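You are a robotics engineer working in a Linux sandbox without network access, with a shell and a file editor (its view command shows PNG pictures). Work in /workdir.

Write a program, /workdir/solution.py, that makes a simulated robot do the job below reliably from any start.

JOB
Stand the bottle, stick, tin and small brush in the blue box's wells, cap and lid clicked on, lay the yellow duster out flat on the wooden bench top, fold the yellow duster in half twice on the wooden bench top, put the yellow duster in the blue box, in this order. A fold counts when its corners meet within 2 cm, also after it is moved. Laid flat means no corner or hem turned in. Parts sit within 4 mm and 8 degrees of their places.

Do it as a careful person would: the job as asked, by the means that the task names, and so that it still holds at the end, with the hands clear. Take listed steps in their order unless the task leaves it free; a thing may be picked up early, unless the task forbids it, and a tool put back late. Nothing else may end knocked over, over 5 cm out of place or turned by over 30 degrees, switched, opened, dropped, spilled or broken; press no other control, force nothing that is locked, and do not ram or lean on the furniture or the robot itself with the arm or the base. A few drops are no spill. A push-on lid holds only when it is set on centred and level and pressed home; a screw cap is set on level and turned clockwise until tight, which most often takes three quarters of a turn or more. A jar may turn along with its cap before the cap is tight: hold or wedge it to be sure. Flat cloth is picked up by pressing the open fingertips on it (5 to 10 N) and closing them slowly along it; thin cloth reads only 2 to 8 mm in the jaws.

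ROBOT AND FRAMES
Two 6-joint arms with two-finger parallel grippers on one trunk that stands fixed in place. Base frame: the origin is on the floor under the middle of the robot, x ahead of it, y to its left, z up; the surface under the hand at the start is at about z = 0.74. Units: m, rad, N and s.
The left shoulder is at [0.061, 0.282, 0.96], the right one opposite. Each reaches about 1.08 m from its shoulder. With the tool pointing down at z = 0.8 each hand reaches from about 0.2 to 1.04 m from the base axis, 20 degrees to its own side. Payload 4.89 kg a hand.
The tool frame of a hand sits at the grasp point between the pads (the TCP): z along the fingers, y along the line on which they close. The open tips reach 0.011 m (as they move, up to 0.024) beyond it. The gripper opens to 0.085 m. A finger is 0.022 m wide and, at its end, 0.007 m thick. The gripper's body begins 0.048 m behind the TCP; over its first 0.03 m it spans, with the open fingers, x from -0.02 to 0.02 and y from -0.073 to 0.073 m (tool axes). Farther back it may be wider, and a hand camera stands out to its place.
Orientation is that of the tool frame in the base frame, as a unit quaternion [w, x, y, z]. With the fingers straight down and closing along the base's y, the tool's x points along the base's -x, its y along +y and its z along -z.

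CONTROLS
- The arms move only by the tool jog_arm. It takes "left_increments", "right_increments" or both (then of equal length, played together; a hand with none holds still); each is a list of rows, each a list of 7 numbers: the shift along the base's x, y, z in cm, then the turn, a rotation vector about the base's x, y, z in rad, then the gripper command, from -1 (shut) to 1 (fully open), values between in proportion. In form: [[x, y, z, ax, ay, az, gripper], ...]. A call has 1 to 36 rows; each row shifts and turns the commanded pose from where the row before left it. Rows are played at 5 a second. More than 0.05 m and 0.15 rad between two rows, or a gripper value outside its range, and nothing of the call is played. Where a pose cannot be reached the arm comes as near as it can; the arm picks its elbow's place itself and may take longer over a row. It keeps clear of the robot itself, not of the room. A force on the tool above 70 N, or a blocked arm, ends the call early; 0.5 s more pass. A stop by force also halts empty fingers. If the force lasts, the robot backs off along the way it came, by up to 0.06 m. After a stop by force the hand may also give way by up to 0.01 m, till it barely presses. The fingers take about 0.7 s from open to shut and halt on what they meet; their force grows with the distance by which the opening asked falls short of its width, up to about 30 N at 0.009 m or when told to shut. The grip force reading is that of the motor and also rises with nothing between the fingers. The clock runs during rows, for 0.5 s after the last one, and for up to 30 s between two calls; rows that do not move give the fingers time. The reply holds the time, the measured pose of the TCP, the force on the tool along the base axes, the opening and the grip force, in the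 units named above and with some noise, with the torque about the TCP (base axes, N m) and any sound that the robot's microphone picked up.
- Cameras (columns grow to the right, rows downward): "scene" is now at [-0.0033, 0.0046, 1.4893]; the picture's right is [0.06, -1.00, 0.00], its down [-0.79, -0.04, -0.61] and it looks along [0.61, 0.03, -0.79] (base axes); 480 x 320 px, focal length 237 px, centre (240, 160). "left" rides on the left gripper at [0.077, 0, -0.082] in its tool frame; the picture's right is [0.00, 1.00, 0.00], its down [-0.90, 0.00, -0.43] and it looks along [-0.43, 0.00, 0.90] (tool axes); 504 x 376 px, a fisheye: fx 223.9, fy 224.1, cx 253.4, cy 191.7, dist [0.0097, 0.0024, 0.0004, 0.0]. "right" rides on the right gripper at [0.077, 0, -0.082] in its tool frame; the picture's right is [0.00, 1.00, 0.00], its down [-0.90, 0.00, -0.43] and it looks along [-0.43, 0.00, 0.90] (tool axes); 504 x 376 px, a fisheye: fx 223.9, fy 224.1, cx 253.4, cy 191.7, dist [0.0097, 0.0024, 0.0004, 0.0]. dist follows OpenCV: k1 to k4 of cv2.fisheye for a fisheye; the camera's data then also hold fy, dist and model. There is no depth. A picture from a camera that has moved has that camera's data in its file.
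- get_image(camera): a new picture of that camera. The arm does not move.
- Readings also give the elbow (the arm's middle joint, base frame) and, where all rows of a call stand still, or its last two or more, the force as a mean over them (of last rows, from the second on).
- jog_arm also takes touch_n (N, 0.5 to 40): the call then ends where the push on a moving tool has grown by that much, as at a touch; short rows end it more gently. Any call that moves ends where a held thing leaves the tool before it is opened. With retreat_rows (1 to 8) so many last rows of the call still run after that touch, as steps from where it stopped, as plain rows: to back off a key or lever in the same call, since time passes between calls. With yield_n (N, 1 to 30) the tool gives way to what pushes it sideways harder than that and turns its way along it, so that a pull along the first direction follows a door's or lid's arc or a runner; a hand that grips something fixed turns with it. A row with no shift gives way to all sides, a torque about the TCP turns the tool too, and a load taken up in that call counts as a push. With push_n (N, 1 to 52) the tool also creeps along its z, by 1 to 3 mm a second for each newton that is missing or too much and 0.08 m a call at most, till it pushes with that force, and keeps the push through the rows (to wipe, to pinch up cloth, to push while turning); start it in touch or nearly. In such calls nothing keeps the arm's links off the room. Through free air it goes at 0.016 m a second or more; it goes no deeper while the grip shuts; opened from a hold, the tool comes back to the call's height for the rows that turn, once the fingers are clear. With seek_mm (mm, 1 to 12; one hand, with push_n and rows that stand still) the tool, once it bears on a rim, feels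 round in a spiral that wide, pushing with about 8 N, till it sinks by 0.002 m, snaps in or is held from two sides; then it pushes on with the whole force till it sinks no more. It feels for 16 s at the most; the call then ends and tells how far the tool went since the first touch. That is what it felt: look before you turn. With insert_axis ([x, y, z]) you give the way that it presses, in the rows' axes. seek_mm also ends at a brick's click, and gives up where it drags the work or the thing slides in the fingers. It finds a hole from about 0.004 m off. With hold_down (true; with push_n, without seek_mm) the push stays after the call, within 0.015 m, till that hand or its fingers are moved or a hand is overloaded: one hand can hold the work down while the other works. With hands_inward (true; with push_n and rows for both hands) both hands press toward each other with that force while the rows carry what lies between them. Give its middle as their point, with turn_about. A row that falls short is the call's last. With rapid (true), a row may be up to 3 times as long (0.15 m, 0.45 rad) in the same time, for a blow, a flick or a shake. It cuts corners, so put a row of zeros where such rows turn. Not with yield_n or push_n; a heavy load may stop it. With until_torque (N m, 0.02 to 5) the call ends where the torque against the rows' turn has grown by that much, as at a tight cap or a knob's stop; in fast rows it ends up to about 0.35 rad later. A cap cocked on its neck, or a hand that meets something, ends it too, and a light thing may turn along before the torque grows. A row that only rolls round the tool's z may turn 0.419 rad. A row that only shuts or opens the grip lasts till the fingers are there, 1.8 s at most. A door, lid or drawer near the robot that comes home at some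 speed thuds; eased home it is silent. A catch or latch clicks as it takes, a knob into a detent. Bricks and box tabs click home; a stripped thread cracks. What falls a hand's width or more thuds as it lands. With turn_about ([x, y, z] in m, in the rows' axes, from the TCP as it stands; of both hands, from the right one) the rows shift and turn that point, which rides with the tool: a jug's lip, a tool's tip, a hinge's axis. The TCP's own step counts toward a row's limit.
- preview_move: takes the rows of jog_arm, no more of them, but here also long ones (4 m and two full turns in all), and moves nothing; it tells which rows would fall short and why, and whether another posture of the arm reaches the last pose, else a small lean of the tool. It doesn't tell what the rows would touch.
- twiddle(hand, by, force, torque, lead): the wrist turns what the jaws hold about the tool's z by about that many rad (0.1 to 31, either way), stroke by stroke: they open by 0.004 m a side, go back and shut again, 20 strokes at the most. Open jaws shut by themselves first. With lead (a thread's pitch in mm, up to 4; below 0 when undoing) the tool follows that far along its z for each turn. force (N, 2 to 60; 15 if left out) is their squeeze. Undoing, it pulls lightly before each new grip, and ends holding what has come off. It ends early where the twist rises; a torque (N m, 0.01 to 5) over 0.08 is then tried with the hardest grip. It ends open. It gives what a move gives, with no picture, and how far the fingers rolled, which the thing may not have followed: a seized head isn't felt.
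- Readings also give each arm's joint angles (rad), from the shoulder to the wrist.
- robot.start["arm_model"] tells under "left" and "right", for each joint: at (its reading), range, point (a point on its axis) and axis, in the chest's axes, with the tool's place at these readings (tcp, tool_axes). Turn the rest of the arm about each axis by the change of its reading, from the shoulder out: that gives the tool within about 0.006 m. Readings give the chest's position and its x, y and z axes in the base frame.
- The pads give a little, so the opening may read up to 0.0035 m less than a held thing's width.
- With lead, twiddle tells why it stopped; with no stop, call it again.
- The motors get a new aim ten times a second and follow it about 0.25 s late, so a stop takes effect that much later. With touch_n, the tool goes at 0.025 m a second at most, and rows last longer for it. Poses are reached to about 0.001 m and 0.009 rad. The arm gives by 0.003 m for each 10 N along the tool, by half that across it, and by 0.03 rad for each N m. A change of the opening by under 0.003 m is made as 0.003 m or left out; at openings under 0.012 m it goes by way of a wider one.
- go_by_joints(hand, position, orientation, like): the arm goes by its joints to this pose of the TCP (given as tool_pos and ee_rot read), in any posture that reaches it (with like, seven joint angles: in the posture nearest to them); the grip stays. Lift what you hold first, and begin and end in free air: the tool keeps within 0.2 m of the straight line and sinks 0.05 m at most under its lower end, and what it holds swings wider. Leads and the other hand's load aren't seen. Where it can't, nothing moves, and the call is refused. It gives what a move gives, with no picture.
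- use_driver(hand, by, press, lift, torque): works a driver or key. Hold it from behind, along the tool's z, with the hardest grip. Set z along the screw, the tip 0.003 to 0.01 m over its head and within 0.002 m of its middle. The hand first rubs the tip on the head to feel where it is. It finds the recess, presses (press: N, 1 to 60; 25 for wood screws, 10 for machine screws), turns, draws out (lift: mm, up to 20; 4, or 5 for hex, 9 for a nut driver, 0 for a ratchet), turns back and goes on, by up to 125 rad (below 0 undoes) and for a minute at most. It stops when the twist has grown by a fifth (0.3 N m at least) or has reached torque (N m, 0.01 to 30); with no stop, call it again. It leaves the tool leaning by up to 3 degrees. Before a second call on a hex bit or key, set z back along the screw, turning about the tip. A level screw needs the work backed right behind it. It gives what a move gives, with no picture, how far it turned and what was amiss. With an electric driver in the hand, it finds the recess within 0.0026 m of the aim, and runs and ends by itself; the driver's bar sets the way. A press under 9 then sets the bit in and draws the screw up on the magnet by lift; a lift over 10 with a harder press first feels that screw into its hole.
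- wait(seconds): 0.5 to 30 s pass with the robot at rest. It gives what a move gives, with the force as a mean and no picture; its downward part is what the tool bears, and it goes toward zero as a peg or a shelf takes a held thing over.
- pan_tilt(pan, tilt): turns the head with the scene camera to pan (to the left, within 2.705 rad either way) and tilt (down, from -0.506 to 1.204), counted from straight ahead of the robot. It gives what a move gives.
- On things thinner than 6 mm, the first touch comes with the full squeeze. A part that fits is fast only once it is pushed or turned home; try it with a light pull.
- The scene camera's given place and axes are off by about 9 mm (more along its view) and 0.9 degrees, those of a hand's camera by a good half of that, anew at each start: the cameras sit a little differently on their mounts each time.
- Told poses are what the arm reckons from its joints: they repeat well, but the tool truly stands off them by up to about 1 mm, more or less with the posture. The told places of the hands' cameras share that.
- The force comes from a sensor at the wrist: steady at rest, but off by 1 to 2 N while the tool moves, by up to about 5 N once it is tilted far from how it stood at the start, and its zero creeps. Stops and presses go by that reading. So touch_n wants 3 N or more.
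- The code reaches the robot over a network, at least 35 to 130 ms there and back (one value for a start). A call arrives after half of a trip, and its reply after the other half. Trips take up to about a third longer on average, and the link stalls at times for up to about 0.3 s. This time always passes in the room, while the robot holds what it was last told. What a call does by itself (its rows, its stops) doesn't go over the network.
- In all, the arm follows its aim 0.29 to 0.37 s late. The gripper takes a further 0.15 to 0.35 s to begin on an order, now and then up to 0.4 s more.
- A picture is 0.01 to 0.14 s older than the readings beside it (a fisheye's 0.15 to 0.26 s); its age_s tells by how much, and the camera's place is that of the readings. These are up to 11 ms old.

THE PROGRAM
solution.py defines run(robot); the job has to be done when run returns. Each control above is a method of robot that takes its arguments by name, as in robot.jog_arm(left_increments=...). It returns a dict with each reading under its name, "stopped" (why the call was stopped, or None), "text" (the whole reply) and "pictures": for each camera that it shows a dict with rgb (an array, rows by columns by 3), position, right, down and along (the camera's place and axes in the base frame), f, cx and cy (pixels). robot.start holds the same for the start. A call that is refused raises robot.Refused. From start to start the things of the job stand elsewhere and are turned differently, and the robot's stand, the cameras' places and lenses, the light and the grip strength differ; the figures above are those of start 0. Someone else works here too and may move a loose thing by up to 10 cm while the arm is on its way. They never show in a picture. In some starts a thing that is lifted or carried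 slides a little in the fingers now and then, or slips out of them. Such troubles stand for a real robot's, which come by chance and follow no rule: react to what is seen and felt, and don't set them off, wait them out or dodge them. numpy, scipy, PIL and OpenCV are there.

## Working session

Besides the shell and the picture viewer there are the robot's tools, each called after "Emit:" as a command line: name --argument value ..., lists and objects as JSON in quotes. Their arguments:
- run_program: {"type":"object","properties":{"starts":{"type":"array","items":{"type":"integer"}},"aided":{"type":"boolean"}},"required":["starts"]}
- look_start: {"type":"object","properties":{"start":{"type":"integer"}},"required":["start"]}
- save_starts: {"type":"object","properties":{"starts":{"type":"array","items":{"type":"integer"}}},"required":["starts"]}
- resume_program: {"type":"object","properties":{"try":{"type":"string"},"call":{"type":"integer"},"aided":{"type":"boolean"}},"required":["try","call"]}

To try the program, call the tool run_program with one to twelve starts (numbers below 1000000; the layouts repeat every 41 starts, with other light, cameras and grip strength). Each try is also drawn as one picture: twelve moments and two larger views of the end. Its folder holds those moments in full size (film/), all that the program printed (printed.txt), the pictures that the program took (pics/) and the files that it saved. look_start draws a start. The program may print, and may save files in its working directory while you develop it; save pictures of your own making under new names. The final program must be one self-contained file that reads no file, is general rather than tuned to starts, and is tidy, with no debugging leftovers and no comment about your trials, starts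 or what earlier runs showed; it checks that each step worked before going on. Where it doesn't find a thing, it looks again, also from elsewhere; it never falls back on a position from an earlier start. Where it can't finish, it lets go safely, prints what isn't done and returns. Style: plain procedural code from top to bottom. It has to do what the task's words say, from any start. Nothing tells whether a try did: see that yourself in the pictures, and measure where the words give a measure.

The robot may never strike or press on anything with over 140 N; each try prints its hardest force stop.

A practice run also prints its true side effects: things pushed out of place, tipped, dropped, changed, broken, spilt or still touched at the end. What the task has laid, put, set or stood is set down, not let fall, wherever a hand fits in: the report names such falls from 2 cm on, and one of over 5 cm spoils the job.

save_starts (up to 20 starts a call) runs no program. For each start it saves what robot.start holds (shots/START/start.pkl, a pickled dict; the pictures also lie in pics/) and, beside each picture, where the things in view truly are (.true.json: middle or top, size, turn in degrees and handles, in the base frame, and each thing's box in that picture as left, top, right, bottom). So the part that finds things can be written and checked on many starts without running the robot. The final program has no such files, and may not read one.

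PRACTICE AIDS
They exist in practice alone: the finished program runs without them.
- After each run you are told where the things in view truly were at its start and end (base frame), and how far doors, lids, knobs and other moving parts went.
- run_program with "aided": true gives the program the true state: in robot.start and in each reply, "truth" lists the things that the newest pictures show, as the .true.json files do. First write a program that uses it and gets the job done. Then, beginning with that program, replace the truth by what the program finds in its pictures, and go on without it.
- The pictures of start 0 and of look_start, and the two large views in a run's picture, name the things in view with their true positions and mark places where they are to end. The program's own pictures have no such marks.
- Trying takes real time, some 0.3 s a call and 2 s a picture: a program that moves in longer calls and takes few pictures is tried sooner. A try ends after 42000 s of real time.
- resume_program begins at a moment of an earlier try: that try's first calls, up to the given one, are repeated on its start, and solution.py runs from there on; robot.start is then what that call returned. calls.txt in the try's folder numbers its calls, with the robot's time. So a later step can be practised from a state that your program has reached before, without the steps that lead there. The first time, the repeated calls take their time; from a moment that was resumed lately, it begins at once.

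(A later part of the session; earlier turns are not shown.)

```bash
cd /workdir/dev && cat build.sh && wc -l p*.py dbg*.py && cat p0_head.py p1_motion.py
```

```text
#!/bin/sh
cd /workdir/dev; cat p[0-9]*.py "$@" > ../solution.py; python3 -m py_compile ../solution.py && (python3 -m pyflakes ../solution.py 2>/dev/null | head); wc -l ../solution.py
   74 p0_head.py
  211 p1_motion.py
  139 p2_vision.py
  228 p3_find.py
  168 p4_hands.py
  271 p5_parts.py
   57 p6_cloth.py
  282 p7_flat.py
  123 p8_fold.py
   23 p9_run.py
   42 dbg.py
   28 dbg_cloth.py
   14 dbg_parts.py
   19 dbg_prev.py
    8 dbg_skip.py
    1 dbg_v.py
   17 dbg_var.py
 1705 total
"""Pack the care kit, lay the duster out flat, fold it twice and put it in the box."""
import math
from types import SimpleNamespace

import cv2
import numpy as np
from scipy.ndimage import gaussian_filter1d
from scipy.optimize import least_squares
from scipy.spatial.transform import Rotation

HANDS = ("left", "right")
SIDE = {"left": 1.0, "right": -1.0}
UP = np.array([0.0, 0.0, 1.0])
TABLE = 0.74
FULL_OPEN = 0.085
CAMERA_AT = np.array([0.078, 0.0, -0.0809])
CAMERA_AXES = np.array([[0.0, -0.9027, -0.4303], [1.0, 0.0, 0.0], [0.0, -0.4303, 0.9027]])
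LONGEST_STRETCH = 0.808
NO_LEAN = np.zeros(2)
PARK = {"left": np.array([0.45, 0.36, 1.02]), "right": np.array([0.42, -0.5, 1.02])}
LOOKOUTS = (("right", 0.42, 0.32), ("left", 0.34, 0.6), ("left", 0.16, 0.52), ("left", 0.16, 0.26))

BENCH_WIDTH = 0.8
BOX = (0.1537, 0.1162)
FOAM = 0.031
FOAM_EDGE = 0.075
WELL_LINE = 0.113
WELL_FLOOR = 0.014
LANE = 0.52
DUSTER = 0.31
OVERHANG = 0.022
INSET = 0.026
TURN_SLIP = 1.09
CLAMP = {"left": (-math.pi / 2, np.array([1.1, 0.0])), "right": (math.pi / 2 + 0.2, np.array([0.69, 0.14]))}
SCOOP = ((-0.004, -0.028), (-0.005, -0.016), (-0.011, -0.005), (-0.009, 0.001), (-0.003, 0.002))

# A colour: how its tints (red/green, green/blue, brightness) differ from the wood's, and their tolerances.
WOOD = ((0.0, 0.0, 0.0), (0.07, 0.1, 0.6))
BLUE = ((-0.45, -0.6, -0.2), (0.25, 0.25, 0.9))
YELLOW = ((0.04, 0.75, -0.45), (0.17, 0.4, 1.0))
GREEN = ((-0.55, 0.05, -0.4), (0.3, 0.25, 0.9))
BROWN = ((0.15, -0.15, -0.95), (0.3, 0.25, 0.5))
GREY_FOAM = ((-0.18, -0.3, -0.65), (0.14, 0.17, 0.45))

# A part: its height, its colour and the patch that has it, its tiers (radius or half sides, foot, top),
# how far below its top the fingertips hold it, and either its well (offset along the row of wells, size)
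# or the part that it closes and how high its foot sits above that part's.
PARTS = {
    "bottle": SimpleNamespace(
        size=0.019, height=0.1, colour=((-0.11, -0.2, 0.0), (0.1, 0.14, 0.55)), patch=(0.019, 0.01, 0.078),
        tiers=[(0.019, 0.0, 0.068), (0.0135, 0.088, 0.088), (0.0067, 0.0995, 0.0995)],
        depth=0.048, well=(0.0805, 0.0203), closes=()),
    "stick": SimpleNamespace(
        size=0.0105, height=0.058, colour=((0.7, -0.16, -0.5), (0.42, 0.25, 0.9)), patch=(0.0105, 0.006, 0.058),
        tiers=[(0.0097, 0.0, 0.0575), (0.0097, 0.0575, 0.0575)],
        depth=0.024, well=(0.0294, 0.01126), closes=()),
    "tin": SimpleNamespace(
        size=0.024, height=0.038, colour=((0.0, 0.24, 0.18), (0.11, 0.17, 0.35)), patch=(0.02, 0.038, 0.038),
        tiers=[(0.0228, 0.0, 0.029), (0.0207, 0.0375, 0.0375)],
        depth=0.017, well=(-0.0256, 0.0253), closes=()),
    "brush": SimpleNamespace(
        size=(0.0275, 0.0135), height=0.034, colour=((0.16, 0.1, -0.25), (0.105, 0.2, 0.65)), patch=((0.0275, 0.0135), 0.03, 0.03),
        tiers=[((0.0275, 0.0135), 0.017, 0.032)],
        depth=0.013, well=(-0.0856, (0.0289, 0.0149)), closes=()),
    "cap": SimpleNamespace(
        size=0.017, height=0.027, colour=((-0.55, 0.1, -0.4), (0.36, 0.3, 0.9)), patch=(0.017, 0.0, 0.027),
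        tiers=[(0.0166, 0.0, 0.0265), (0.0166, 0.0265, 0.0265)],
        depth=0.016, well=None, closes=("bottle", 0.078)),
    "lid": SimpleNamespace(
        size=0.025, height=0.011, colour=((-0.14, -0.24, 0.2), (0.1, 0.17, 0.5)), patch=(0.025, 0.011, 0.011),
        tiers=[(0.0243, 0.009, 0.0102)],
        depth=0.008, well=None, closes=("tin", 0.03)),
}

st = SimpleNamespace()


class Trouble(Exception):
    """A step that did not work."""


# ---------------------------------------------------------------- geometry

def wrap(angle, period=2 * math.pi):
    return (angle + period / 2) % period - period / 2


def heading(angle):
    return np.array([math.cos(angle), math.sin(angle), 0.0])


def bearing(vector):
    return math.atan2(vector[1], vector[0])


def unit(vector):
    return vector / np.linalg.norm(vector)


def at_height(point, z):
    return np.array([point[0], point[1], z])


def flat_distance(a, b):
    return math.hypot(a[0] - b[0], a[1] - b[1])


def attitude(yaw, lean=NO_LEAN):
    """Tool pointing down, camera on the side opposite to yaw, fingers then leant along lean."""
    return (Rotation.from_rotvec([lean[1], -lean[0], 0.0])
            * Rotation.from_euler("yz", [math.pi, yaw]))


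def yaw_and_lean(rotation):
    z = rotation.as_matrix()[:, 2]
    lean = z[:2] * math.atan2(math.hypot(z[0], z[1]), -z[2]) / max(math.hypot(z[0], z[1]), 1e-9)
    upright = Rotation.from_rotvec([-lean[1], lean[0], 0.0]) * rotation
    return bearing(-upright.as_matrix()[:, 0]), lean


def tip_length(opening):
    """How far the fingertips reach beyond the TCP at this opening."""
    return math.sqrt(0.0571 ** 2 - (opening / 2 - 0.005) ** 2) - 0.0328


def on_bench(u, v, z=TABLE):
    """A point u from the bench's near end and v from its front edge towards the wall."""
    return at_height(st.bench_corner + u * heading(st.bench_yaw) + v * heading(st.bench_yaw + math.pi / 2), z)


def bench_uv(points):
    offset = np.asarray(points)[..., :2] - st.bench_corner[:2]
    return np.stack([offset @ heading(st.bench_yaw)[:2], offset @ heading(st.bench_yaw + math.pi / 2)[:2]], -1)


# ---------------------------------------------------------------- the arms' shape and reach

def shoulder(hand):
    return np.array([0.06, 0.42 * SIDE[hand], 0.96])


def arm_heading(hand, wrist):
    d = wrist - shoulder(hand)
    return bearing(d) + SIDE[hand] * math.asin(min(1.0, 0.133 / math.hypot(d[0], d[1])))


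def arm_shape(hand, position, rotation):
    """Stretch of the arm, roll of its last joint and balls (x, y, z, radius) that cover its links."""
    axes = rotation.as_matrix()
    z = axes[:, 2]
    wrist = position - 0.242 * z
    angle = arm_heading(hand, wrist)
    ahead, across = heading(angle), heading(angle + math.pi / 2)
    outward = SIDE[hand] * across
    link = np.cross(z, across)
    link /= np.linalg.norm(link)
    inner = wrist - 0.1 * link
    r, h = (inner - shoulder(hand)) @ ahead, inner[2] - 0.96
    stretch = math.hypot(r, h)
    roll = math.atan2(np.cross(link, axes[:, 0]) @ z, -axes[:, 0] @ link)
    rise = math.atan2(h, r) + math.acos(min(1.0, (0.425 ** 2 + stretch ** 2 - 0.392 ** 2) / (0.85 * stretch)))
    elbow = shoulder(hand) + 0.425 * (math.cos(rise) * ahead + math.sin(rise) * UP)
    outer = inner + 0.127 * outward
    balls = [[*(elbow + (outer - elbow) * s), 0.05] for s in (0.25, 0.5, 0.75)]
    balls += [[*elbow, 0.075], [*(elbow - 0.138 * outward), 0.075], [*outer, 0.06],
              [*(inner + 0.06 * outward), 0.045], [*inner, 0.05], [*(inner - 0.02 * link), 0.05],
              [*wrist, 0.05], [*(position - 0.17 * z), 0.042], [*(position - 0.11 * z), 0.042],
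              [*(position + axes @ CAMERA_AT), 0.028]]
    return stretch, roll, np.array(balls)


def wall_gap(balls):
    return float(np.min(BENCH_WIDTH - bench_uv(balls)[:, 1] - balls[:, 3]))


def can_reach(hand, position, yaw, lean=NO_LEAN):
    stretch, roll, balls = arm_shape(hand, position, attitude(yaw, lean))
    over_bench = bench_uv(balls)[:, 0] + balls[:, 3] > -0.008
    return (0.2 < stretch < LONGEST_STRETCH and abs(roll) < 2.95 and wall_gap(balls) > 0.012
            and np.all((balls[:, 2] - balls[:, 3])[over_bench] > TABLE + 0.008))


def least_lean(hand, position, yaw, lean=NO_LEAN, most=1.05):
    """The lean nearest to the wished one with which the hand gets there, or None."""
    out = heading(bearing(position - shoulder(hand)))[:2]
    to_wall = heading(st.bench_yaw + math.pi / 2)[:2]
    for amount in np.arange(0.0, most, 0.05):
        for way in (out, (out + to_wall) / np.linalg.norm(out + to_wall), to_wall):
            if can_reach(hand, position, yaw, lean + amount * way):
                return lean + amount * way
    return None


# ---------------------------------------------------------------- moving

def keep(reply):
    st.reply = reply
    st.heard += [line for line in reply["text"].splitlines() if line.startswith("heard")]
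    return reply


def tool_position(hand):
    return np.array(st.reply[hand + "_tool_pos"])


def tool_rotation(hand):
    w, x, y, z = st.reply[hand + "_ee_rot"]
    return Rotation.from_quat([x, y, z, w])


def tool_yaw(hand):
    return yaw_and_lean(tool_rotation(hand))[0]


def opening(hand):
    return st.reply[hand + "_opening"]


def grip_command(width):
    return float(np.clip(2 * width / FULL_OPEN - 1, -1, 1))


def still_rows(hand, count):
    return [[0.0] * 6 + [st.grip[hand]]] * count


def play(rows, **options):
    """Play rows for one or both hands, in calls of at most 36; returns why they stopped, or None."""
    for first in range(0, len(next(iter(rows.values()))), 36):
        part = {hand: [[float(x) for x in row] for row in rows[hand][first:first + 36]] for hand in rows}
        reply = keep(st.robot.jog_arm(**{hand + "_increments": part[hand] for hand in part}, **options))
        for hand in part:
            st.grip[hand] = part[hand][-1][6]
        if reply["stopped"]:
            if "left the tool" in reply["stopped"]:
                raise Trouble("it slipped out of the fingers")
            return reply["stopped"]
    return None


def unwound(hand, position, yaw):
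    """The yaw, counted so that the way to it does not cross the last joint's stop."""
    middle = arm_heading(hand, position)
    return middle + wrap(yaw - middle)


def path_rows(paths, step, turn_step=0.14):
    """Rows that lead the hands together through their lists of (position, yaw, lean)."""
    rows, now = {hand: [] for hand in paths}, {}
    for hand in paths:
        yaw, lean = yaw_and_lean(tool_rotation(hand))
        now[hand] = np.r_[tool_position(hand), unwound(hand, tool_position(hand), yaw), lean]
    for poses in zip(*paths.values()):
        goal = {hand: np.r_[p, unwound(hand, p, yaw), lean] for hand, (p, yaw, lean) in zip(paths, poses)}
        count = math.ceil(max(max(np.linalg.norm((goal[hand] - now[hand])[:3]) / step,
                                  np.linalg.norm((goal[hand] - now[hand])[3:]) / turn_step, 1) for hand in paths))
        for hand in paths:
            way = np.linspace(now[hand], goal[hand], count + 1)
            for a, b in zip(way, way[1:]):
                turn = attitude(b[3], b[4:]) * attitude(a[3], a[4:]).inv()
                rows[hand].append(np.r_[100 * (b - a)[:3], turn.as_rotvec(), st.grip[hand]].tolist())
        now = goal
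    return rows


def travel(paths, step=0.045, rest=0, **options):
    rows = path_rows(paths, step)
    return play({hand: rows[hand] + still_rows(hand, rest) for hand in rows}, **options)


def pose(hand, position, yaw, lean=NO_LEAN):
    """A pose at this place that the hand can take, leaning no more than it must."""
    found = least_lean(hand, position, yaw, lean)
    if found is None:
        raise Trouble("the %s hand cannot reach %s" % (hand, np.round(position, 2)))
    return position, yaw, found


def shift(hand, by, step=0.045, rest=0, **options):
    return travel({hand: [(tool_position(hand) + by, *yaw_and_lean(tool_rotation(hand)))]}, step, rest, **options)


def set_jaws(hands, width, count=1):
    goal = grip_command(width)
    play({hand: [[0.0] * 6 + [g] for g in np.linspace(st.grip[hand], goal, count + 1)[1:]] for hand in hands})
```

```bash
cd /workdir/dev && cat p6_cloth.py p7_flat.py
```

```text
# ---------------------------------------------------------------- handling the duster

def holds_cloth(hand):
    return opening(hand) > 0.0005


def level_pose(hand, points, yaw, width):
    """The pose nearest to upright at this yaw that has both open fingertips on the first point, and serves for the others."""
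    options = [(2 * abs(tilt) + abs(turn) + flip / 3, yaw + turn + flip, tilt) for flip in (0.0, math.pi)
               for turn in np.arange(-3, 4) * 0.4 for tilt in np.arange(-14, 15) * 0.05]
    for _, yaw, tilt in sorted(options):
        lean = tilt * heading(yaw)[:2]
        back = 0.011 * abs(math.sin(tilt)) * UP - attitude(yaw, lean).apply([0, 0, tip_length(width)])
        if all(can_reach(hand, point + back + z * UP, yaw, lean) for point in points for z in (0.0, 0.07)):
            return points[0] + back, yaw, lean
    raise Trouble("the %s hand cannot reach the duster" % hand)


def come_down(hand, position, yaw, lean):
    """Bring the hand over a pose and lower it till it touches."""
    approach(hand, position + 0.06 * UP, yaw, lean)
    travel({hand: [(position + 0.022 * UP, yaw, lean)]}, 0.02)
    play({hand: [[0, 0, -0.4, 0, 0, 0, st.grip[hand]]] * 8}, touch_n=4)


def pinch(hand, point, yaw, width, inward=np.zeros(3)):
    """Press the open fingertips on the cloth and close them along it; tells whether they hold cloth.

    The finger on the inward side, if one is given, stays where it is.
    """
    st.grip[hand] = grip_command(width)
    position, yaw, lean = level_pose(hand, [at_height(point, TABLE)], yaw, width)
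    come_down(hand, position, yaw, lean)
    widths = [*np.linspace(width, 0.014, round((width - 0.014) / 0.006) + 1), 0.0]
    closing = heading(yaw + math.pi / 2)
    drift = 50 * np.sign(inward @ closing) * closing
    rows = [[*(drift * (a - b)), 0, 0, 0, grip_command(b)] for a, b in zip(widths, widths[1:])]
    play({hand: still_rows(hand, 3) + rows + [[0.0] * 6 + [-1.0]] * 4}, push_n=7)
    return holds_cloth(hand)


def pull_duster_from(place):
    """Draw the duster a few centimetres away from a part that it covers."""
    cloth = np.c_[st.patches["duster"][0], np.full(len(st.patches["duster"][0]), TABLE)]
    near = cloth[np.linalg.norm(cloth - place, axis=1) < 0.1]
    if len(near):
        away = heading(bearing(near.mean(0) - place))
        yaw = bearing(away) - math.pi / 2
        hand = min(HANDS, key=lambda hand: flat_distance(shoulder(hand), place))
        park(HANDS[hand == "left"])
        if pinch(hand, place + 0.06 * away, yaw + math.pi * (abs(wrap(yaw - arm_heading(hand, place))) > 1.6), 0.04):
            shift(hand, 0.02 * UP + 0.045 * away, 0.012)
            shift(hand, 0.015 * (away - UP), 0.012)
        set_jaws([hand], 0.04)
        shift(hand, 0.08 * UP, 0.02)


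# ---------------------------------------------------------------- seeing the duster

def duster_outline(view):
    """The outline, as u and v on the bench, of the largest yellow patch in the view."""
    points = grid_points(on_bench(0.25, BENCH_WIDTH / 2, TABLE + 0.003), st.bench_yaw, 0.35, BENCH_WIDTH / 2, 0.001)
    tint = sample(view.tint, project(view, points), np.nan)
    mask = cv2.morphologyEx(np.uint8((tint[..., 1] > 0.27) & (tint[..., 0] > -0.2)), cv2.MORPH_OPEN, np.ones((3, 3)))
    outlines = cv2.findContours(mask, cv2.RETR_EXTERNAL, cv2.CHAIN_APPROX_NONE)[0]
    outline = max(outlines, key=cv2.contourArea, default=None)
    if outline is None or cv2.contourArea(outline) < 3000:
        raise Trouble("the duster is not to be seen")
    return bench_uv(points[outline[:, 0, 1], outline[:, 0, 0]])


def see_duster(hand, place, height=0.36, yaw=0.0):
    """Look down on this place of the bench, from nearer the shoulder if need be; returns the duster's outline."""
    st.grip[hand], yaw = 1.0, st.bench_yaw + yaw
    target = on_bench(*place) + 0.03 * heading(yaw)
    out = heading(bearing(target - shoulder(hand)))
    for tilt in np.arange(0.0, 0.8, 0.05):
        position = target + height * (math.cos(tilt) * UP - math.sin(tilt) * out)
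        if can_reach(hand, position, yaw, tilt * out[:2]):
            approach(hand, position, yaw, tilt * out[:2])
            return duster_outline(look(hand))
    raise Trouble("the %s hand cannot look at the duster" % hand)


def find_duster():
    """The duster's outline, wherever on the work place it lies."""
    for place in ((0.18, LANE), (0.3, 0.3), (0.15, 0.25)):
        try:
            outline = see_duster("left", place)
        except Trouble:
            continue
        middle = (outline.min(0) + outline.max(0)) / 2
        return outline if flat_distance(middle, place) < 0.12 else see_duster("left", middle)
    raise Trouble("the duster is not to be seen")


def plane_axes(yaw):
    return np.array([heading(yaw)[:2], heading(yaw + math.pi / 2)[:2]])


def sharpest_tip(outline):
    """The point of the outline's hull, clear of the box and the bench's end, with the least cloth round about it."""
    disc = np.concatenate([rim(radius, 0.0, 36)[0][:, :2] for radius in (0.025, 0.04)])
    border, cylinders = np.float32(outline[::4]), posts()
    tips = [tip for tip in cv2.convexHull(border)[:, 0]
            if tip[0] > 0.02 and clearance(np.array([[*on_bench(*tip), 0.035]]), cylinders) > 0]
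    return min(tips, default=None,
               key=lambda tip: sum(cv2.pointPolygonTest(border, tuple(spot), False) > 0 for spot in tip + disc))


def outline_corner(points):
    """Where the two edges meet, for an outline that has its corner at about the origin and its inside below zero."""
    nearest = points[np.argmin(np.linalg.norm(points, axis=1))]
    edges = [points[(points[:, k] > points[:, 1 - k]) & (np.abs(points[:, 1 - k] + 0.024) < 0.015), k] for k in (0, 1)]
    if min(len(edge) for edge in edges) < 10:
        return nearest
    corner = np.array([np.median(edge) for edge in edges])
    return corner if flat_distance(corner, nearest) < 0.012 else nearest


def shape_of(outline):
    """The rectangle that fits the outline, the outline's near and far corners on each hand's side, and the worst gap."""
    middle, _, angle = cv2.minAreaRect(np.float32(outline))
    yaw = wrap(math.radians(angle), math.pi / 2)

    def misfit(numbers):
        return np.max(np.abs((outline - numbers[:2]) @ plane_axes(numbers[2]).T) - numbers[3:], 1)

    guess = [*middle, yaw, *np.abs((outline - middle) @ plane_axes(yaw).T).max(0)]
    numbers = least_squares(misfit, guess, loss="soft_l1", f_scale=0.001).x
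    middle, axes, half = numbers[:2], plane_axes(numbers[2]), numbers[3:]
    corners, gaps = [], [np.abs(misfit(numbers)).max()]
    for signs in np.array([[-1, 1], [-1, -1], [1, 1], [1, -1]]):
        points = (outline - middle) @ axes.T * signs - half
        corners.append(middle + (outline_corner(points) + half) * signs @ axes)
        gaps.append(np.linalg.norm(points, axis=1).min())
    return SimpleNamespace(middle=middle, yaw=numbers[2], sides=2 * half, gap=max(gaps), area=cv2.contourArea(np.float32(outline)),
                           near=dict(zip(HANDS, corners[:2])), far=dict(zip(HANDS, corners[2:])))


# ---------------------------------------------------------------- laying the duster out

def bench_lean(lean):
    return lean @ plane_axes(st.bench_yaw)


def tip_pose(hand, place, height, yaw, lean=NO_LEAN):
    """The pose with the shut fingertips at this height over a place; place, yaw and lean count from the bench."""
    tip, yaw, lean = on_bench(*place, TABLE + height), st.bench_yaw + yaw, bench_lean(lean)
    _, _, lean = pose(hand, tip - attitude(yaw, lean).apply([0, 0, tip_length(0.0)]), yaw, lean)
    return tip - attitude(yaw, lean).apply([0, 0, tip_length(0.0)]), yaw, lean


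def tip_place(hand):
    return bench_uv(tool_position(hand) + tool_rotation(hand).apply([0, 0, tip_length(0.0)]))


def span_held():
    return flat_distance(tip_place("left"), tip_place("right"))


def lead(paths, step=0.03):
    """Lead the hands through their poses, and make sure that they got there."""
    stopped = travel(paths, step)
    if stopped or any(np.linalg.norm(tool_position(hand) - paths[hand][-1][0]) > 0.012 for hand in paths):
        raise Trouble(stopped or "the hands did not get where they should")


def carry(hand, stations, step=0.03):
    """Lead one hand with the cloth through stations of (place, height, yaw)."""
    lead({hand: [tip_pose(hand, *station) for station in stations]}, step)


def carry_between(span, stations, step=0.03):
    """Lead both hands, span apart and facing each other, through stations of (middle, height, yaw of the right)."""
    lead({hand: [tip_pose(hand, middle + SIDE[hand] * span / 2 * heading(yaw)[:2], height, yaw + math.pi * (hand == "left"))
                 for middle, height, yaw in stations] for hand in HANDS}, step)


def lift_and_stretch(middle, height, yaw):
    """Lift the duster with both hands and draw them apart till it is taut; returns a span just short of that."""
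    left, right = tip_place("left"), tip_place("right")
    carry_between(max(span_held() - 0.015, 0.17),
                  [((left + right) / 2, height / 2, bearing(left - right)), (middle, height, yaw)], 0.04)
    along = 0.4 * heading(st.bench_yaw + yaw)
    play({hand: [[*(SIDE[hand] * along), 0, 0, 0, -1.0]] * 25 for hand in HANDS}, touch_n=3.5)
    return span_held() - 0.012


def lift_off(hands):
    """Raise the hands off the duster, and draw them in a little."""
    play({hand: [[*(-0.6 * heading(bearing(tool_position(hand) - shoulder(hand)))[:2]), 2.5, 0, 0, 0, st.grip[hand]]] * 3
          for hand in hands})


def let_go(hands):
    set_jaws(hands, 0.05)
    play({hand: still_rows(hand, 2) for hand in hands})
    lift_off(hands)


def take_cloth(hand, place, yaw, inward=np.zeros(2)):
    """Pinch the duster at a place; after a miss, once more, wider and further inward."""
    for wider in (0.0, 0.015):
        if pinch(hand, on_bench(*(place + 0.8 * wider * inward)), st.bench_yaw + yaw, 0.044 + wider,
                 on_bench(*inward) - on_bench(0.0, 0.0)):
            return
        let_go([hand])
    raise Trouble("the fingers did not catch the duster")


def outline_ring(outline, tip, radius):
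    return outline[np.abs(np.linalg.norm(outline - tip, axis=1) - radius) < 0.003]


def take_tip(outline, tip, bite):
    """Pinch the duster with the left hand inside a tip of its outline, or in its middle if there is none."""
    if tip is None:
        take_cloth("left", outline.mean(0), 0.0)
    else:
        inward = unit(outline_ring(outline, tip, 0.04).mean(0) - tip)
        take_cloth("left", tip + bite * inward, bearing(inward))


def take_hem(hand, outline, corner, towards, distance=0.022):
    """Pinch the hem that leads from a corner towards a place, so that the ridge between the fingers runs along it."""
    along, inward = plane_axes(bearing(towards - corner))
    inward *= np.sign((outline.mean(0) - corner) @ inward)
    take_cloth(hand, corner + distance * along + 0.031 * inward, bearing(along), inward)


def trail_from_corner(outline):
    """Hang the duster from a tip and trail it over the bench top. Its tail is a corner: go on till the held tip is one too."""
    tip, yaw, landing = sharpest_tip(outline), -0.72, np.array([0.38, LANE - 0.16])
    along = heading(yaw)[:2]
    for bite, length in ((0.026, 0.35), (0.026, 0.33), (0.045, 0.32), (0.026, 0.31), (0.045, 0.3)):
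        take_tip(outline, tip, bite)
        carry("left", [(tip_place("left"), 0.3, tool_yaw("left") - st.bench_yaw), (landing, 0.42, yaw)], 0.045)
        carry("left", [(landing - way * along, height, yaw)
                       for way, height in ((0.1, 0.32), (0.22, 0.19), (0.33, 0.07), (0.4, 0.04), (0.48, 0.03))], 0.035)
        outline = see_duster("right", landing - 0.12 * along, 0.24, yaw + math.pi)
        tip = max(outline, key=lambda place: (place - landing) @ along)
        if flat_distance(tip, tip_place("left")) > length:
            return outline, tip
        let_go(["left"])
        park("right")
    raise Trouble("no corner of the duster was found")


def take_two_corners(outline):
    """Hang the duster from a corner and from a hem beside the opposite one: a neighbouring corner hangs lowest."""
    outline, tail = trail_from_corner(outline)
    aside = plane_axes(bearing(tip_place("left") - tail))[1]
    hem = max(outline_ring(outline, tail, 0.1), key=lambda place: abs((place - tail) @ aside) - 0.2 * place[1])
    take_hem("right", outline, tail, hem, 0.1)
    across, start, yaw = heading(math.pi / 4)[:2], np.array([0.03, LANE - 0.17]), 3 * math.pi / 4
    span = lift_and_stretch(start + 0.03 * across, 0.28, yaw)
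    carry_between(span, [(start + way * across, height, yaw) for way, height in
                         ((0.0, 0.25), (0.07, 0.17), (0.16, 0.08), (0.22, 0.04), (0.31, 0.03))], 0.025)
    let_go(["right"])
    outline = see_duster("right", start + 0.1 * across, 0.24, math.pi / 2)
    take_hem("right", outline, outline[np.argmin(outline @ across)], tip_place("left"))


def draw_sheet(span, stations):
    carry_between(span, [(np.array([u, LANE]), height, math.pi / 2) for u, height in stations], 0.025)


def lay_sheet():
    """Trail the duster, hanging from two corners, along the bench top, and let the held hem fall open over its end."""
    span = lift_and_stretch(np.array([0.33, LANE]), 0.31, math.pi / 2)
    if not 0.17 < span < 0.31:
        raise Trouble("the hands do not hold two neighbouring corners")
    draw_sheet(span, ((0.36, 0.29), (0.31, 0.24), (0.2, 0.14), (0.1, 0.05), (0.05, 0.025), (-0.02, 0.018)))
    let_go(HANDS)
    park("right")


def slide(place, yaw, by, turn=0.0):
    """Press the left hand's open fingertips on the flat duster, and shift and turn it with them."""
    st.grip["left"] = 1.0
    come_down("left", *level_pose("left", [on_bench(*place), on_bench(*(place + by))], st.bench_yaw + yaw, FULL_OPEN))
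    count = max(2, math.ceil(np.linalg.norm(by) / 0.012), math.ceil(abs(turn) / 0.08))
    step = [*(100 * by @ plane_axes(st.bench_yaw) / count), 0, 0, 0, TURN_SLIP * turn / count, 1.0]
    play({"left": still_rows("left", 2) + [step] * count + still_rows("left", 1)}, push_n=4)
    lift_off(["left"])


def see_shape(middle, length):
    """The duster's shape, seen from no higher than its length asks."""
    return shape_of(see_duster("left", middle, 0.09 + length))


def put_duster_down():
    """Leave the duster on the bench top, whichever hands hold it."""
    holding = [hand for hand in HANDS if st.grip[hand] == -1]
    try:
        if holding:
            play({hand: [[0, 0, 2.5, 0, 0, 0, -1.0]] * 3 for hand in holding})
        if len(holding) == 2:
            draw_sheet(np.clip(span_held(), 0.13, 0.24), ((0.08, 0.2), (0.3, 0.035)))
        elif holding:
            hand, other = holding[0], HANDS[holding[0] == "left"]
            approach(other, *(tip_pose(other, (-0.03, LANE + 0.15), 0.3, 0.0) if other == "left" else (PARK[other], 0.0)))
            carry(hand, [((u, LANE - 0.08), height, tool_yaw(hand) - st.bench_yaw) for u, height in ((0.1, 0.22), (0.3, 0.035))])
    except Trouble as trouble:
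        print("duster:", trouble)
    set_jaws(HANDS, 0.05)
    for hand in HANDS:
        if tool_position(hand)[2] < TABLE + 0.12:
            shift(hand, 0.1 * UP, 0.025)
    park("right")


def lay_out():
    """Lay the duster out flat; returns its shape."""
    park("right")
    for attempt in range(8):
        outline = find_duster()
        shape = shape_of(outline)
        if outline[:, 0].min() < 0.003 and shape.area > 0.035:
            far = (shape.far["left"] + shape.far["right"]) / 2
            turn = np.clip(math.pi / 2 - bearing(shape.far["left"] - shape.far["right"]), -0.3, 0.3)
            slide(far - [0.045, 0.0], 0.0, [max(DUSTER + 0.022, far[0] + 0.02), LANE] - far, turn)
            outline = find_duster()
            shape = shape_of(outline)
        if min(shape.sides) > DUSTER - 0.012 and shape.gap < 0.012 + 0.001 * attempt:
            return shape
        ends = max([(shape.near["left"], shape.near["right"]), (shape.near["right"], shape.far["right"])],
                   key=lambda ends: flat_distance(*ends))
        if flat_distance(*ends) > 0.25 and shape.area > 0.055 and attempt != 4:
            take_hem("left", outline, *ends)
            take_hem("right", outline, *ends[::-1])
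        else:
            take_two_corners(outline)
        lay_sheet()
    raise Trouble("the duster does not lie flat")
```

```bash
cd /workdir/dev && cat p8_fold.py p9_run.py dbg_v.py dbg_var.py dbg_cloth.py
```

```text
# ---------------------------------------------------------------- folding the duster and putting it away

def hang_over_end(shape, lane):
    """Slide the duster till its near edge hangs a little over the bench's end; returns its shape, as if it lay flat."""
    lengths = {hand: flat_distance(shape.far[hand], shape.near[hand]) for hand in HANDS}
    for _ in range(3):
        near = (shape.near["left"] + shape.near["right"]) / 2
        askew = bearing(shape.near["left"] - shape.near["right"]) - math.pi / 2
        place = near + 0.055 * heading(askew)[:2]
        slide(place, 0.0, [0.055 - OVERHANG, lane] - place, -askew)
        shape = see_shape((lengths["left"] / 2, lane), max(shape.sides))
        for hand in HANDS:
            shape.near[hand] = shape.far[hand] + lengths[hand] * unit(shape.near[hand] - shape.far[hand])
        if all(abs(shape.near[hand][0] + OVERHANG) < 0.006 for hand in HANDS):
            break
    return shape


def scoop_pose(place, height, yaw, lean, width):
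    """The pose in which the lower finger's tip is at this height over a place."""
    yaw, lean = st.bench_yaw + yaw, bench_lean(lean)
    _, y, z = attitude(yaw, lean).as_matrix().T
    return on_bench(*place, TABLE + height) + width / 2 * y * np.sign(y[2]) - tip_length(width) * z, yaw, lean


def clamp_edge(shape):
    """Scoop the overhanging edge up and take it flat between the jaws, near its ends."""
    width, across = 0.06, {hand: shape.near[hand][1] - SIDE[hand] * INSET for hand in HANDS}
    for hand in HANDS:
        st.grip[hand] = grip_command(width)
    lead({hand: [tip_pose(hand, (-0.02, across[hand] + 0.04 * SIDE[hand]), 0.17, CLAMP[hand][0], 0.4 * CLAMP[hand][1])]
          for hand in HANDS}, 0.045)
    for way, step in ((((-0.03, 0.04), (-0.028, -0.028), (-0.012, -0.028)), 0.025), (SCOOP, 0.008)):
        lead({hand: [scoop_pose((u, across[hand]), height, *CLAMP[hand], width) for u, height in way] for hand in HANDS}, step)
    rows = {}
    for hand in HANDS:
        widths = [width, 0.048, 0.036, 0.025, 0.014, 0.0]
        way = [tool_position(hand)] + [scoop_pose((SCOOP[-1][0], across[hand]), SCOOP[-1][1], *CLAMP[hand], w)[0]
                                       for w in widths[1:]]
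        rows[hand] = [[*(100 * (b - a)), 0, 0, 0, grip_command(w)] for a, b, w in zip(way, way[1:], widths[1:])]
        rows[hand] += [[0.0] * 6 + [-1.0]] * 4
    play(rows)
    if not all(holds_cloth(hand) for hand in HANDS):
        raise Trouble("the jaws did not catch the duster's edge")


def blend(first, second, share):
    return tuple(a + share * (b - a) for a, b in zip(first, second))


def release_edge(way):
    """Open the jaws and brush the edge down along way with the finger behind it."""
    set_jaws(HANDS, 0.03)
    step = [*(100 * way @ plane_axes(st.bench_yaw) / 4), 0.1, 0, 0, 0, grip_command(0.03)]
    play({hand: still_rows(hand, 2) + [step] * 4 for hand in HANDS})
    lift_off(HANDS)


def fold(shape, lane, thickness, landing):
    """Fold the duster's near half over its far half; returns its new shape."""
    length, width = shape.sides
    shape = hang_over_end(shape, lane)
    clamp_edge(shape)
    paths = {}
    for hand in HANDS:
        start = tip_place(hand)
        goal = shape.far[hand] - (start - shape.near[hand]) * [1, -1] - [landing[hand], 0.0]
        upright = -SIDE[hand] * math.pi / 2, np.array([0.0, 0.3 * (hand == "right" and width < 0.2)])
        paths[hand] = [tip_pose(hand, start + share * (goal - start), height + share * thickness, *blend(CLAMP[hand], upright, turned))
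                       for share, height, turned in ((0.05, 0.035, 0.35), (0.2, 0.07, 0.7), (0.5, 0.085, 1), (0.75, 0.055, 1),
                                                     (0.9, 0.022, 1), (1, 0.01, 1))]
    lead(paths, 0.02)
    release_edge(np.array([0.045, 0.0]))
    park("right")
    shape = see_shape((0.7 * length, lane), max(length / 2, width) * 0.8)
    if shape.sides[0] > length / 2 + 0.012 or shape.sides[1] > width + 0.015:
        raise Trouble("the corners of the fold do not meet")
    return shape


def quarter_turn(shape, lane):
    """Turn the folded duster so that its left edge is the near one; returns its new shape."""
    length = shape.sides[1]
    middle = np.array([length / 2 + 0.03, lane])
    slide(shape.middle, shape.yaw, middle - shape.middle, math.pi / 2 - shape.yaw)
    return see_shape(middle, length)


def put_in_box(shape, lane):
    """Carry the folded duster by its open edge, which keeps the corners together, and lay it in the box."""
    shape = hang_over_end(shape, lane)
    clamp_edge(shape)
    paths = {}
    turn, span = st.box_yaw - st.bench_yaw, span_held()
    for hand in HANDS:
        start = tip_place(hand)
        upright = -SIDE[hand] * math.pi / 2, np.array([0.0, 0.3 * (hand == "right")])
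        paths[hand] = [tip_pose(hand, start + [u, 0.0], height, *blend(CLAMP[hand], upright, turned))
                       for u, height, turned in ((0.01, 0.04, 0.3), (0.06, 0.12, 0.6), (0.1, 0.2, 0.7))]
        for u, height, tilt in ((0.05, 0.2, 0.3), (0.05, 0.15, 0.3), (0.01, 0.11, 0.35), (-0.04, 0.06, 0.45), (-0.082, 0.026, 0.5)):
            paths[hand].append(tip_pose(hand, bench_uv(in_box(u, SIDE[hand] * span / 2, 0.0)), height, upright[0] + turn,
                                        (upright[1] + [tilt, 0.0]) @ plane_axes(turn)))
    lead(paths, 0.02)
    release_edge(-0.015 * heading(turn)[:2])
    park("right")
    return shape_of(see_duster("left", bench_uv(in_box(-0.04, 0.0, 0.0)), 0.25))


def pack_duster():
    st.patches.pop("duster", None)
    lane = LANE - 0.04
    for _ in range(6):
        try:
            shape = fold(lay_out(), LANE, 0.003, {"left": 0.0, "right": 0.005})
            shape = fold(quarter_turn(shape, lane), lane, 0.007, {"left": 0.008, "right": 0.008})
            put_in_box(quarter_turn(shape, lane), lane)
            return
        except Trouble as trouble:
            print("duster:", trouble)
            put_duster_down()
    raise Trouble("the duster is not folded and in the box")


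# ---------------------------------------------------------------- the job

def begin(robot):
    st.robot, st.heard, st.done, st.rounds = robot, [], [], 0
    st.grip, st.load = {hand: 1.0 for hand in HANDS}, {hand: None for hand in HANDS}
    st.mounts, st.mistakes = {hand: [] for hand in HANDS}, {name: [] for name in PARTS}
    st.places, st.patches = {}, {}
    keep(robot.start)


def run(robot):
    begin(robot)
    try:
        first_look()
        for name in PARTS:
            pack_part(name)
        pack_duster()
    except Trouble as trouble:
        print("Not done:", trouble)
    for hand in HANDS:
        park(hand)
TCAP=900; _VAR={}

_STARTS={(0.6, 0.29, 1.0, 0.55, -0.25, 0.98): 0, (0.57, 0.18, 1.07, 0.67, -0.4, 1.0): 1, (0.52, 0.2, 1.01, 0.54, -0.15, 1.04): 2, (0.6, 0.26, 0.99, 0.58, -0.31, 1.04): 3, (0.51, 0.22, 1.05, 0.58, -0.34, 1.06): 4, (0.54, 0.13, 1.06, 0.54, -0.29, 1.04): 5, (0.66, 0.26, 1.04, 0.69, -0.39, 1.02): 6, (0.52, 0.2, 1.04, 0.64, -0.22, 1.04): 7, (0.53, 0.17, 1.0, 0.52, -0.2, 1.06): 8, (0.53, 0.18, 1.06, 0.63, -0.21, 1.03): 9, (0.67, 0.33, 1.0, 0.54, -0.14, 1.05): 10, (0.53, 0.19, 1.08, 0.64, -0.26, 1.01): 11, (0.62, 0.16, 1.08, 0.55, -0.3, 1.01): 12, (0.61, 0.23, 1.04, 0.67, -0.36, 1.04): 13, (0.58, 0.15, 1.01, 0.59, -0.28, 0.99): 14, (0.65, 0.23, 1.05, 0.57, -0.28, 1.05): 15, (0.51, 0.23, 1.03, 0.67, -0.32, 1.01): 16, (0.56, 0.27, 1.07, 0.54, -0.15, 1.04): 17, (0.64, 0.21, 1.05, 0.55, -0.32, 1.05): 18, (0.58, 0.25, 1.08, 0.6, -0.2, 0.99): 19, (0.6, 0.16, 1.04, 0.6, -0.27, 1.04): 20, (0.51, 0.22, 1.06, 0.68, -0.23, 1.01): 21, (0.57, 0.25, 1.07, 0.66, -0.34, 1.01): 22, (0.67, 0.36, 1.03, 0.7, -0.26, 1.02): 23, (0.65, 0.25, 1.02, 0.71, -0.35, 1.03): 24, (0.48, 0.41, 1.06, 0.67, -0.19, 1.03): 25, (0.64, 0.23, 1.06, 0.5, -0.26, 1.06): 26, (0.58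, 0.25, 1.05, 0.6, -0.22, 1.03): 27, (0.56, 0.25, 1.07, 0.51, -0.22, 1.07): 28, (0.63, 0.28, 0.98, 0.67, -0.25, 1.05): 29, (0.61, 0.22, 1.0, 0.63, -0.27, 1.03): 30, (0.61, 0.15, 1.08, 0.52, -0.32, 1.04): 31, (0.61, 0.26, 1.09, 0.63, -0.24, 1.03): 32, (0.53, 0.19, 1.06, 0.58, -0.19, 1.06): 33, (0.65, 0.4, 1.07, 0.55, -0.13, 1.03): 34, (0.56, 0.34, 1.04, 0.57, -0.24, 1.06): 35, (0.6, 0.24, 1.08, 0.71, -0.29, 1.01): 36, (0.71, 0.28, 1.0, 0.53, -0.19, 1.03): 37, (0.53, 0.18, 1.04, 0.54, -0.29, 0.99): 38, (0.55, 0.1, 0.98, 0.67, -0.41, 1.01): 39, (0.65, 0.27, 1.05, 0.51, -0.24, 1.08): 40, (0.53, 0.19, 0.99, 0.59, -0.3, 1.05): 41, (0.54, 0.17, 1.07, 0.62, -0.31, 1.06): 42, (0.52, 0.2, 1.08, 0.69, -0.25, 1.0): 43}
VARIANT=0; START=-1; TCAP=1e9
_run1=_run
def _run(robot):
    global START,VARIANT
    k=np.r_[robot.start['left_tool_pos'],robot.start['right_tool_pos']]
    START=_STARTS[min(_STARTS,key=lambda x:np.abs(x-k).max())]
    VARIANT=_VAR.get(START,0); _print('start',START,'variant',VARIANT,file=_F)
    try: _run1(robot)
    except _Cap: print('time cap')
class _Cap(Exception): pass
_sd=see_duster
def see_duster(*a,**k):
    r=_sd(*a,**k)
    if st.reply['time_s']>TCAP: raise _Cap()
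    return r
def _mm(p): return ' '.join('%.0f'%(1000*x) for x in p)
def _C(): return np.array([[*bench_uv(np.array(c)),c[2]-TABLE] for c in _T['yellow duster']['own_corners']])
def _cs(tag='',cam='scene'):
    for c in ([cam] if isinstance(cam,str) else cam or []): st.robot.get_image(camera=c)
    d=_T.get('yellow duster')
    if d: say(tag,' | '.join(_mm(c) for c in _C()),'open',d['lies_open'])
def _tips(): return 'tips '+' / '.join(_mm([*tip_place(h),(tool_position(h)+tool_rotation(h).apply([0,0,0.0236]))[2]-TABLE])+' op %.1f F %s'%(1000*opening(h),np.round(st.reply[h+'_ft_force']).astype(int).tolist()) for h in HANDS)
def after(name,cam='scene',show=lambda a,r:''):
    f=globals()[name]
    def g(*a,**k):
        r=f(*a,**k); _cs('%s %s'%(name,show(a,r)),cam); return r
    globals()[name]=g
def before(name,cam='scene',show=lambda a:''):
    f=globals()[name]
    def g(*a,**k):
        _cs('pre-%s %s'%(name,show(a)),cam); return f(*a,**k)
    globals()[name]=g
after('see_duster',None)
trace('shape_of',lambda a,r:('sides',_mm(r.sides),'yaw %.1f'%math.degrees(r.yaw),'gap %.0f'%(1000*r.gap),'near',*[_mm(r.near[h])+',' for h in HANDS],'far',*[_mm(r.far[h])+',' for h in HANDS]))
trace('pinch',lambda a,r:(a[0],_mm(bench_uv(a[1])),round(a[2]-st.bench_yaw,2),'op',opening(a[0])))
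after('lift_and_stretch','scene',lambda a,r:'%.3f'%r)
after('clamp_edge',HANDS,lambda a,r:_tips())
before('release_edge',HANDS,lambda a:_tips())
def _spread():
    C=_C(); return round(1000*max(np.linalg.norm(a-b) for a in C for b in C))
_pb=put_in_box
def put_in_box(*a):
    r=_pb(*a); print('IN BOX spread',_spread()); return r
```

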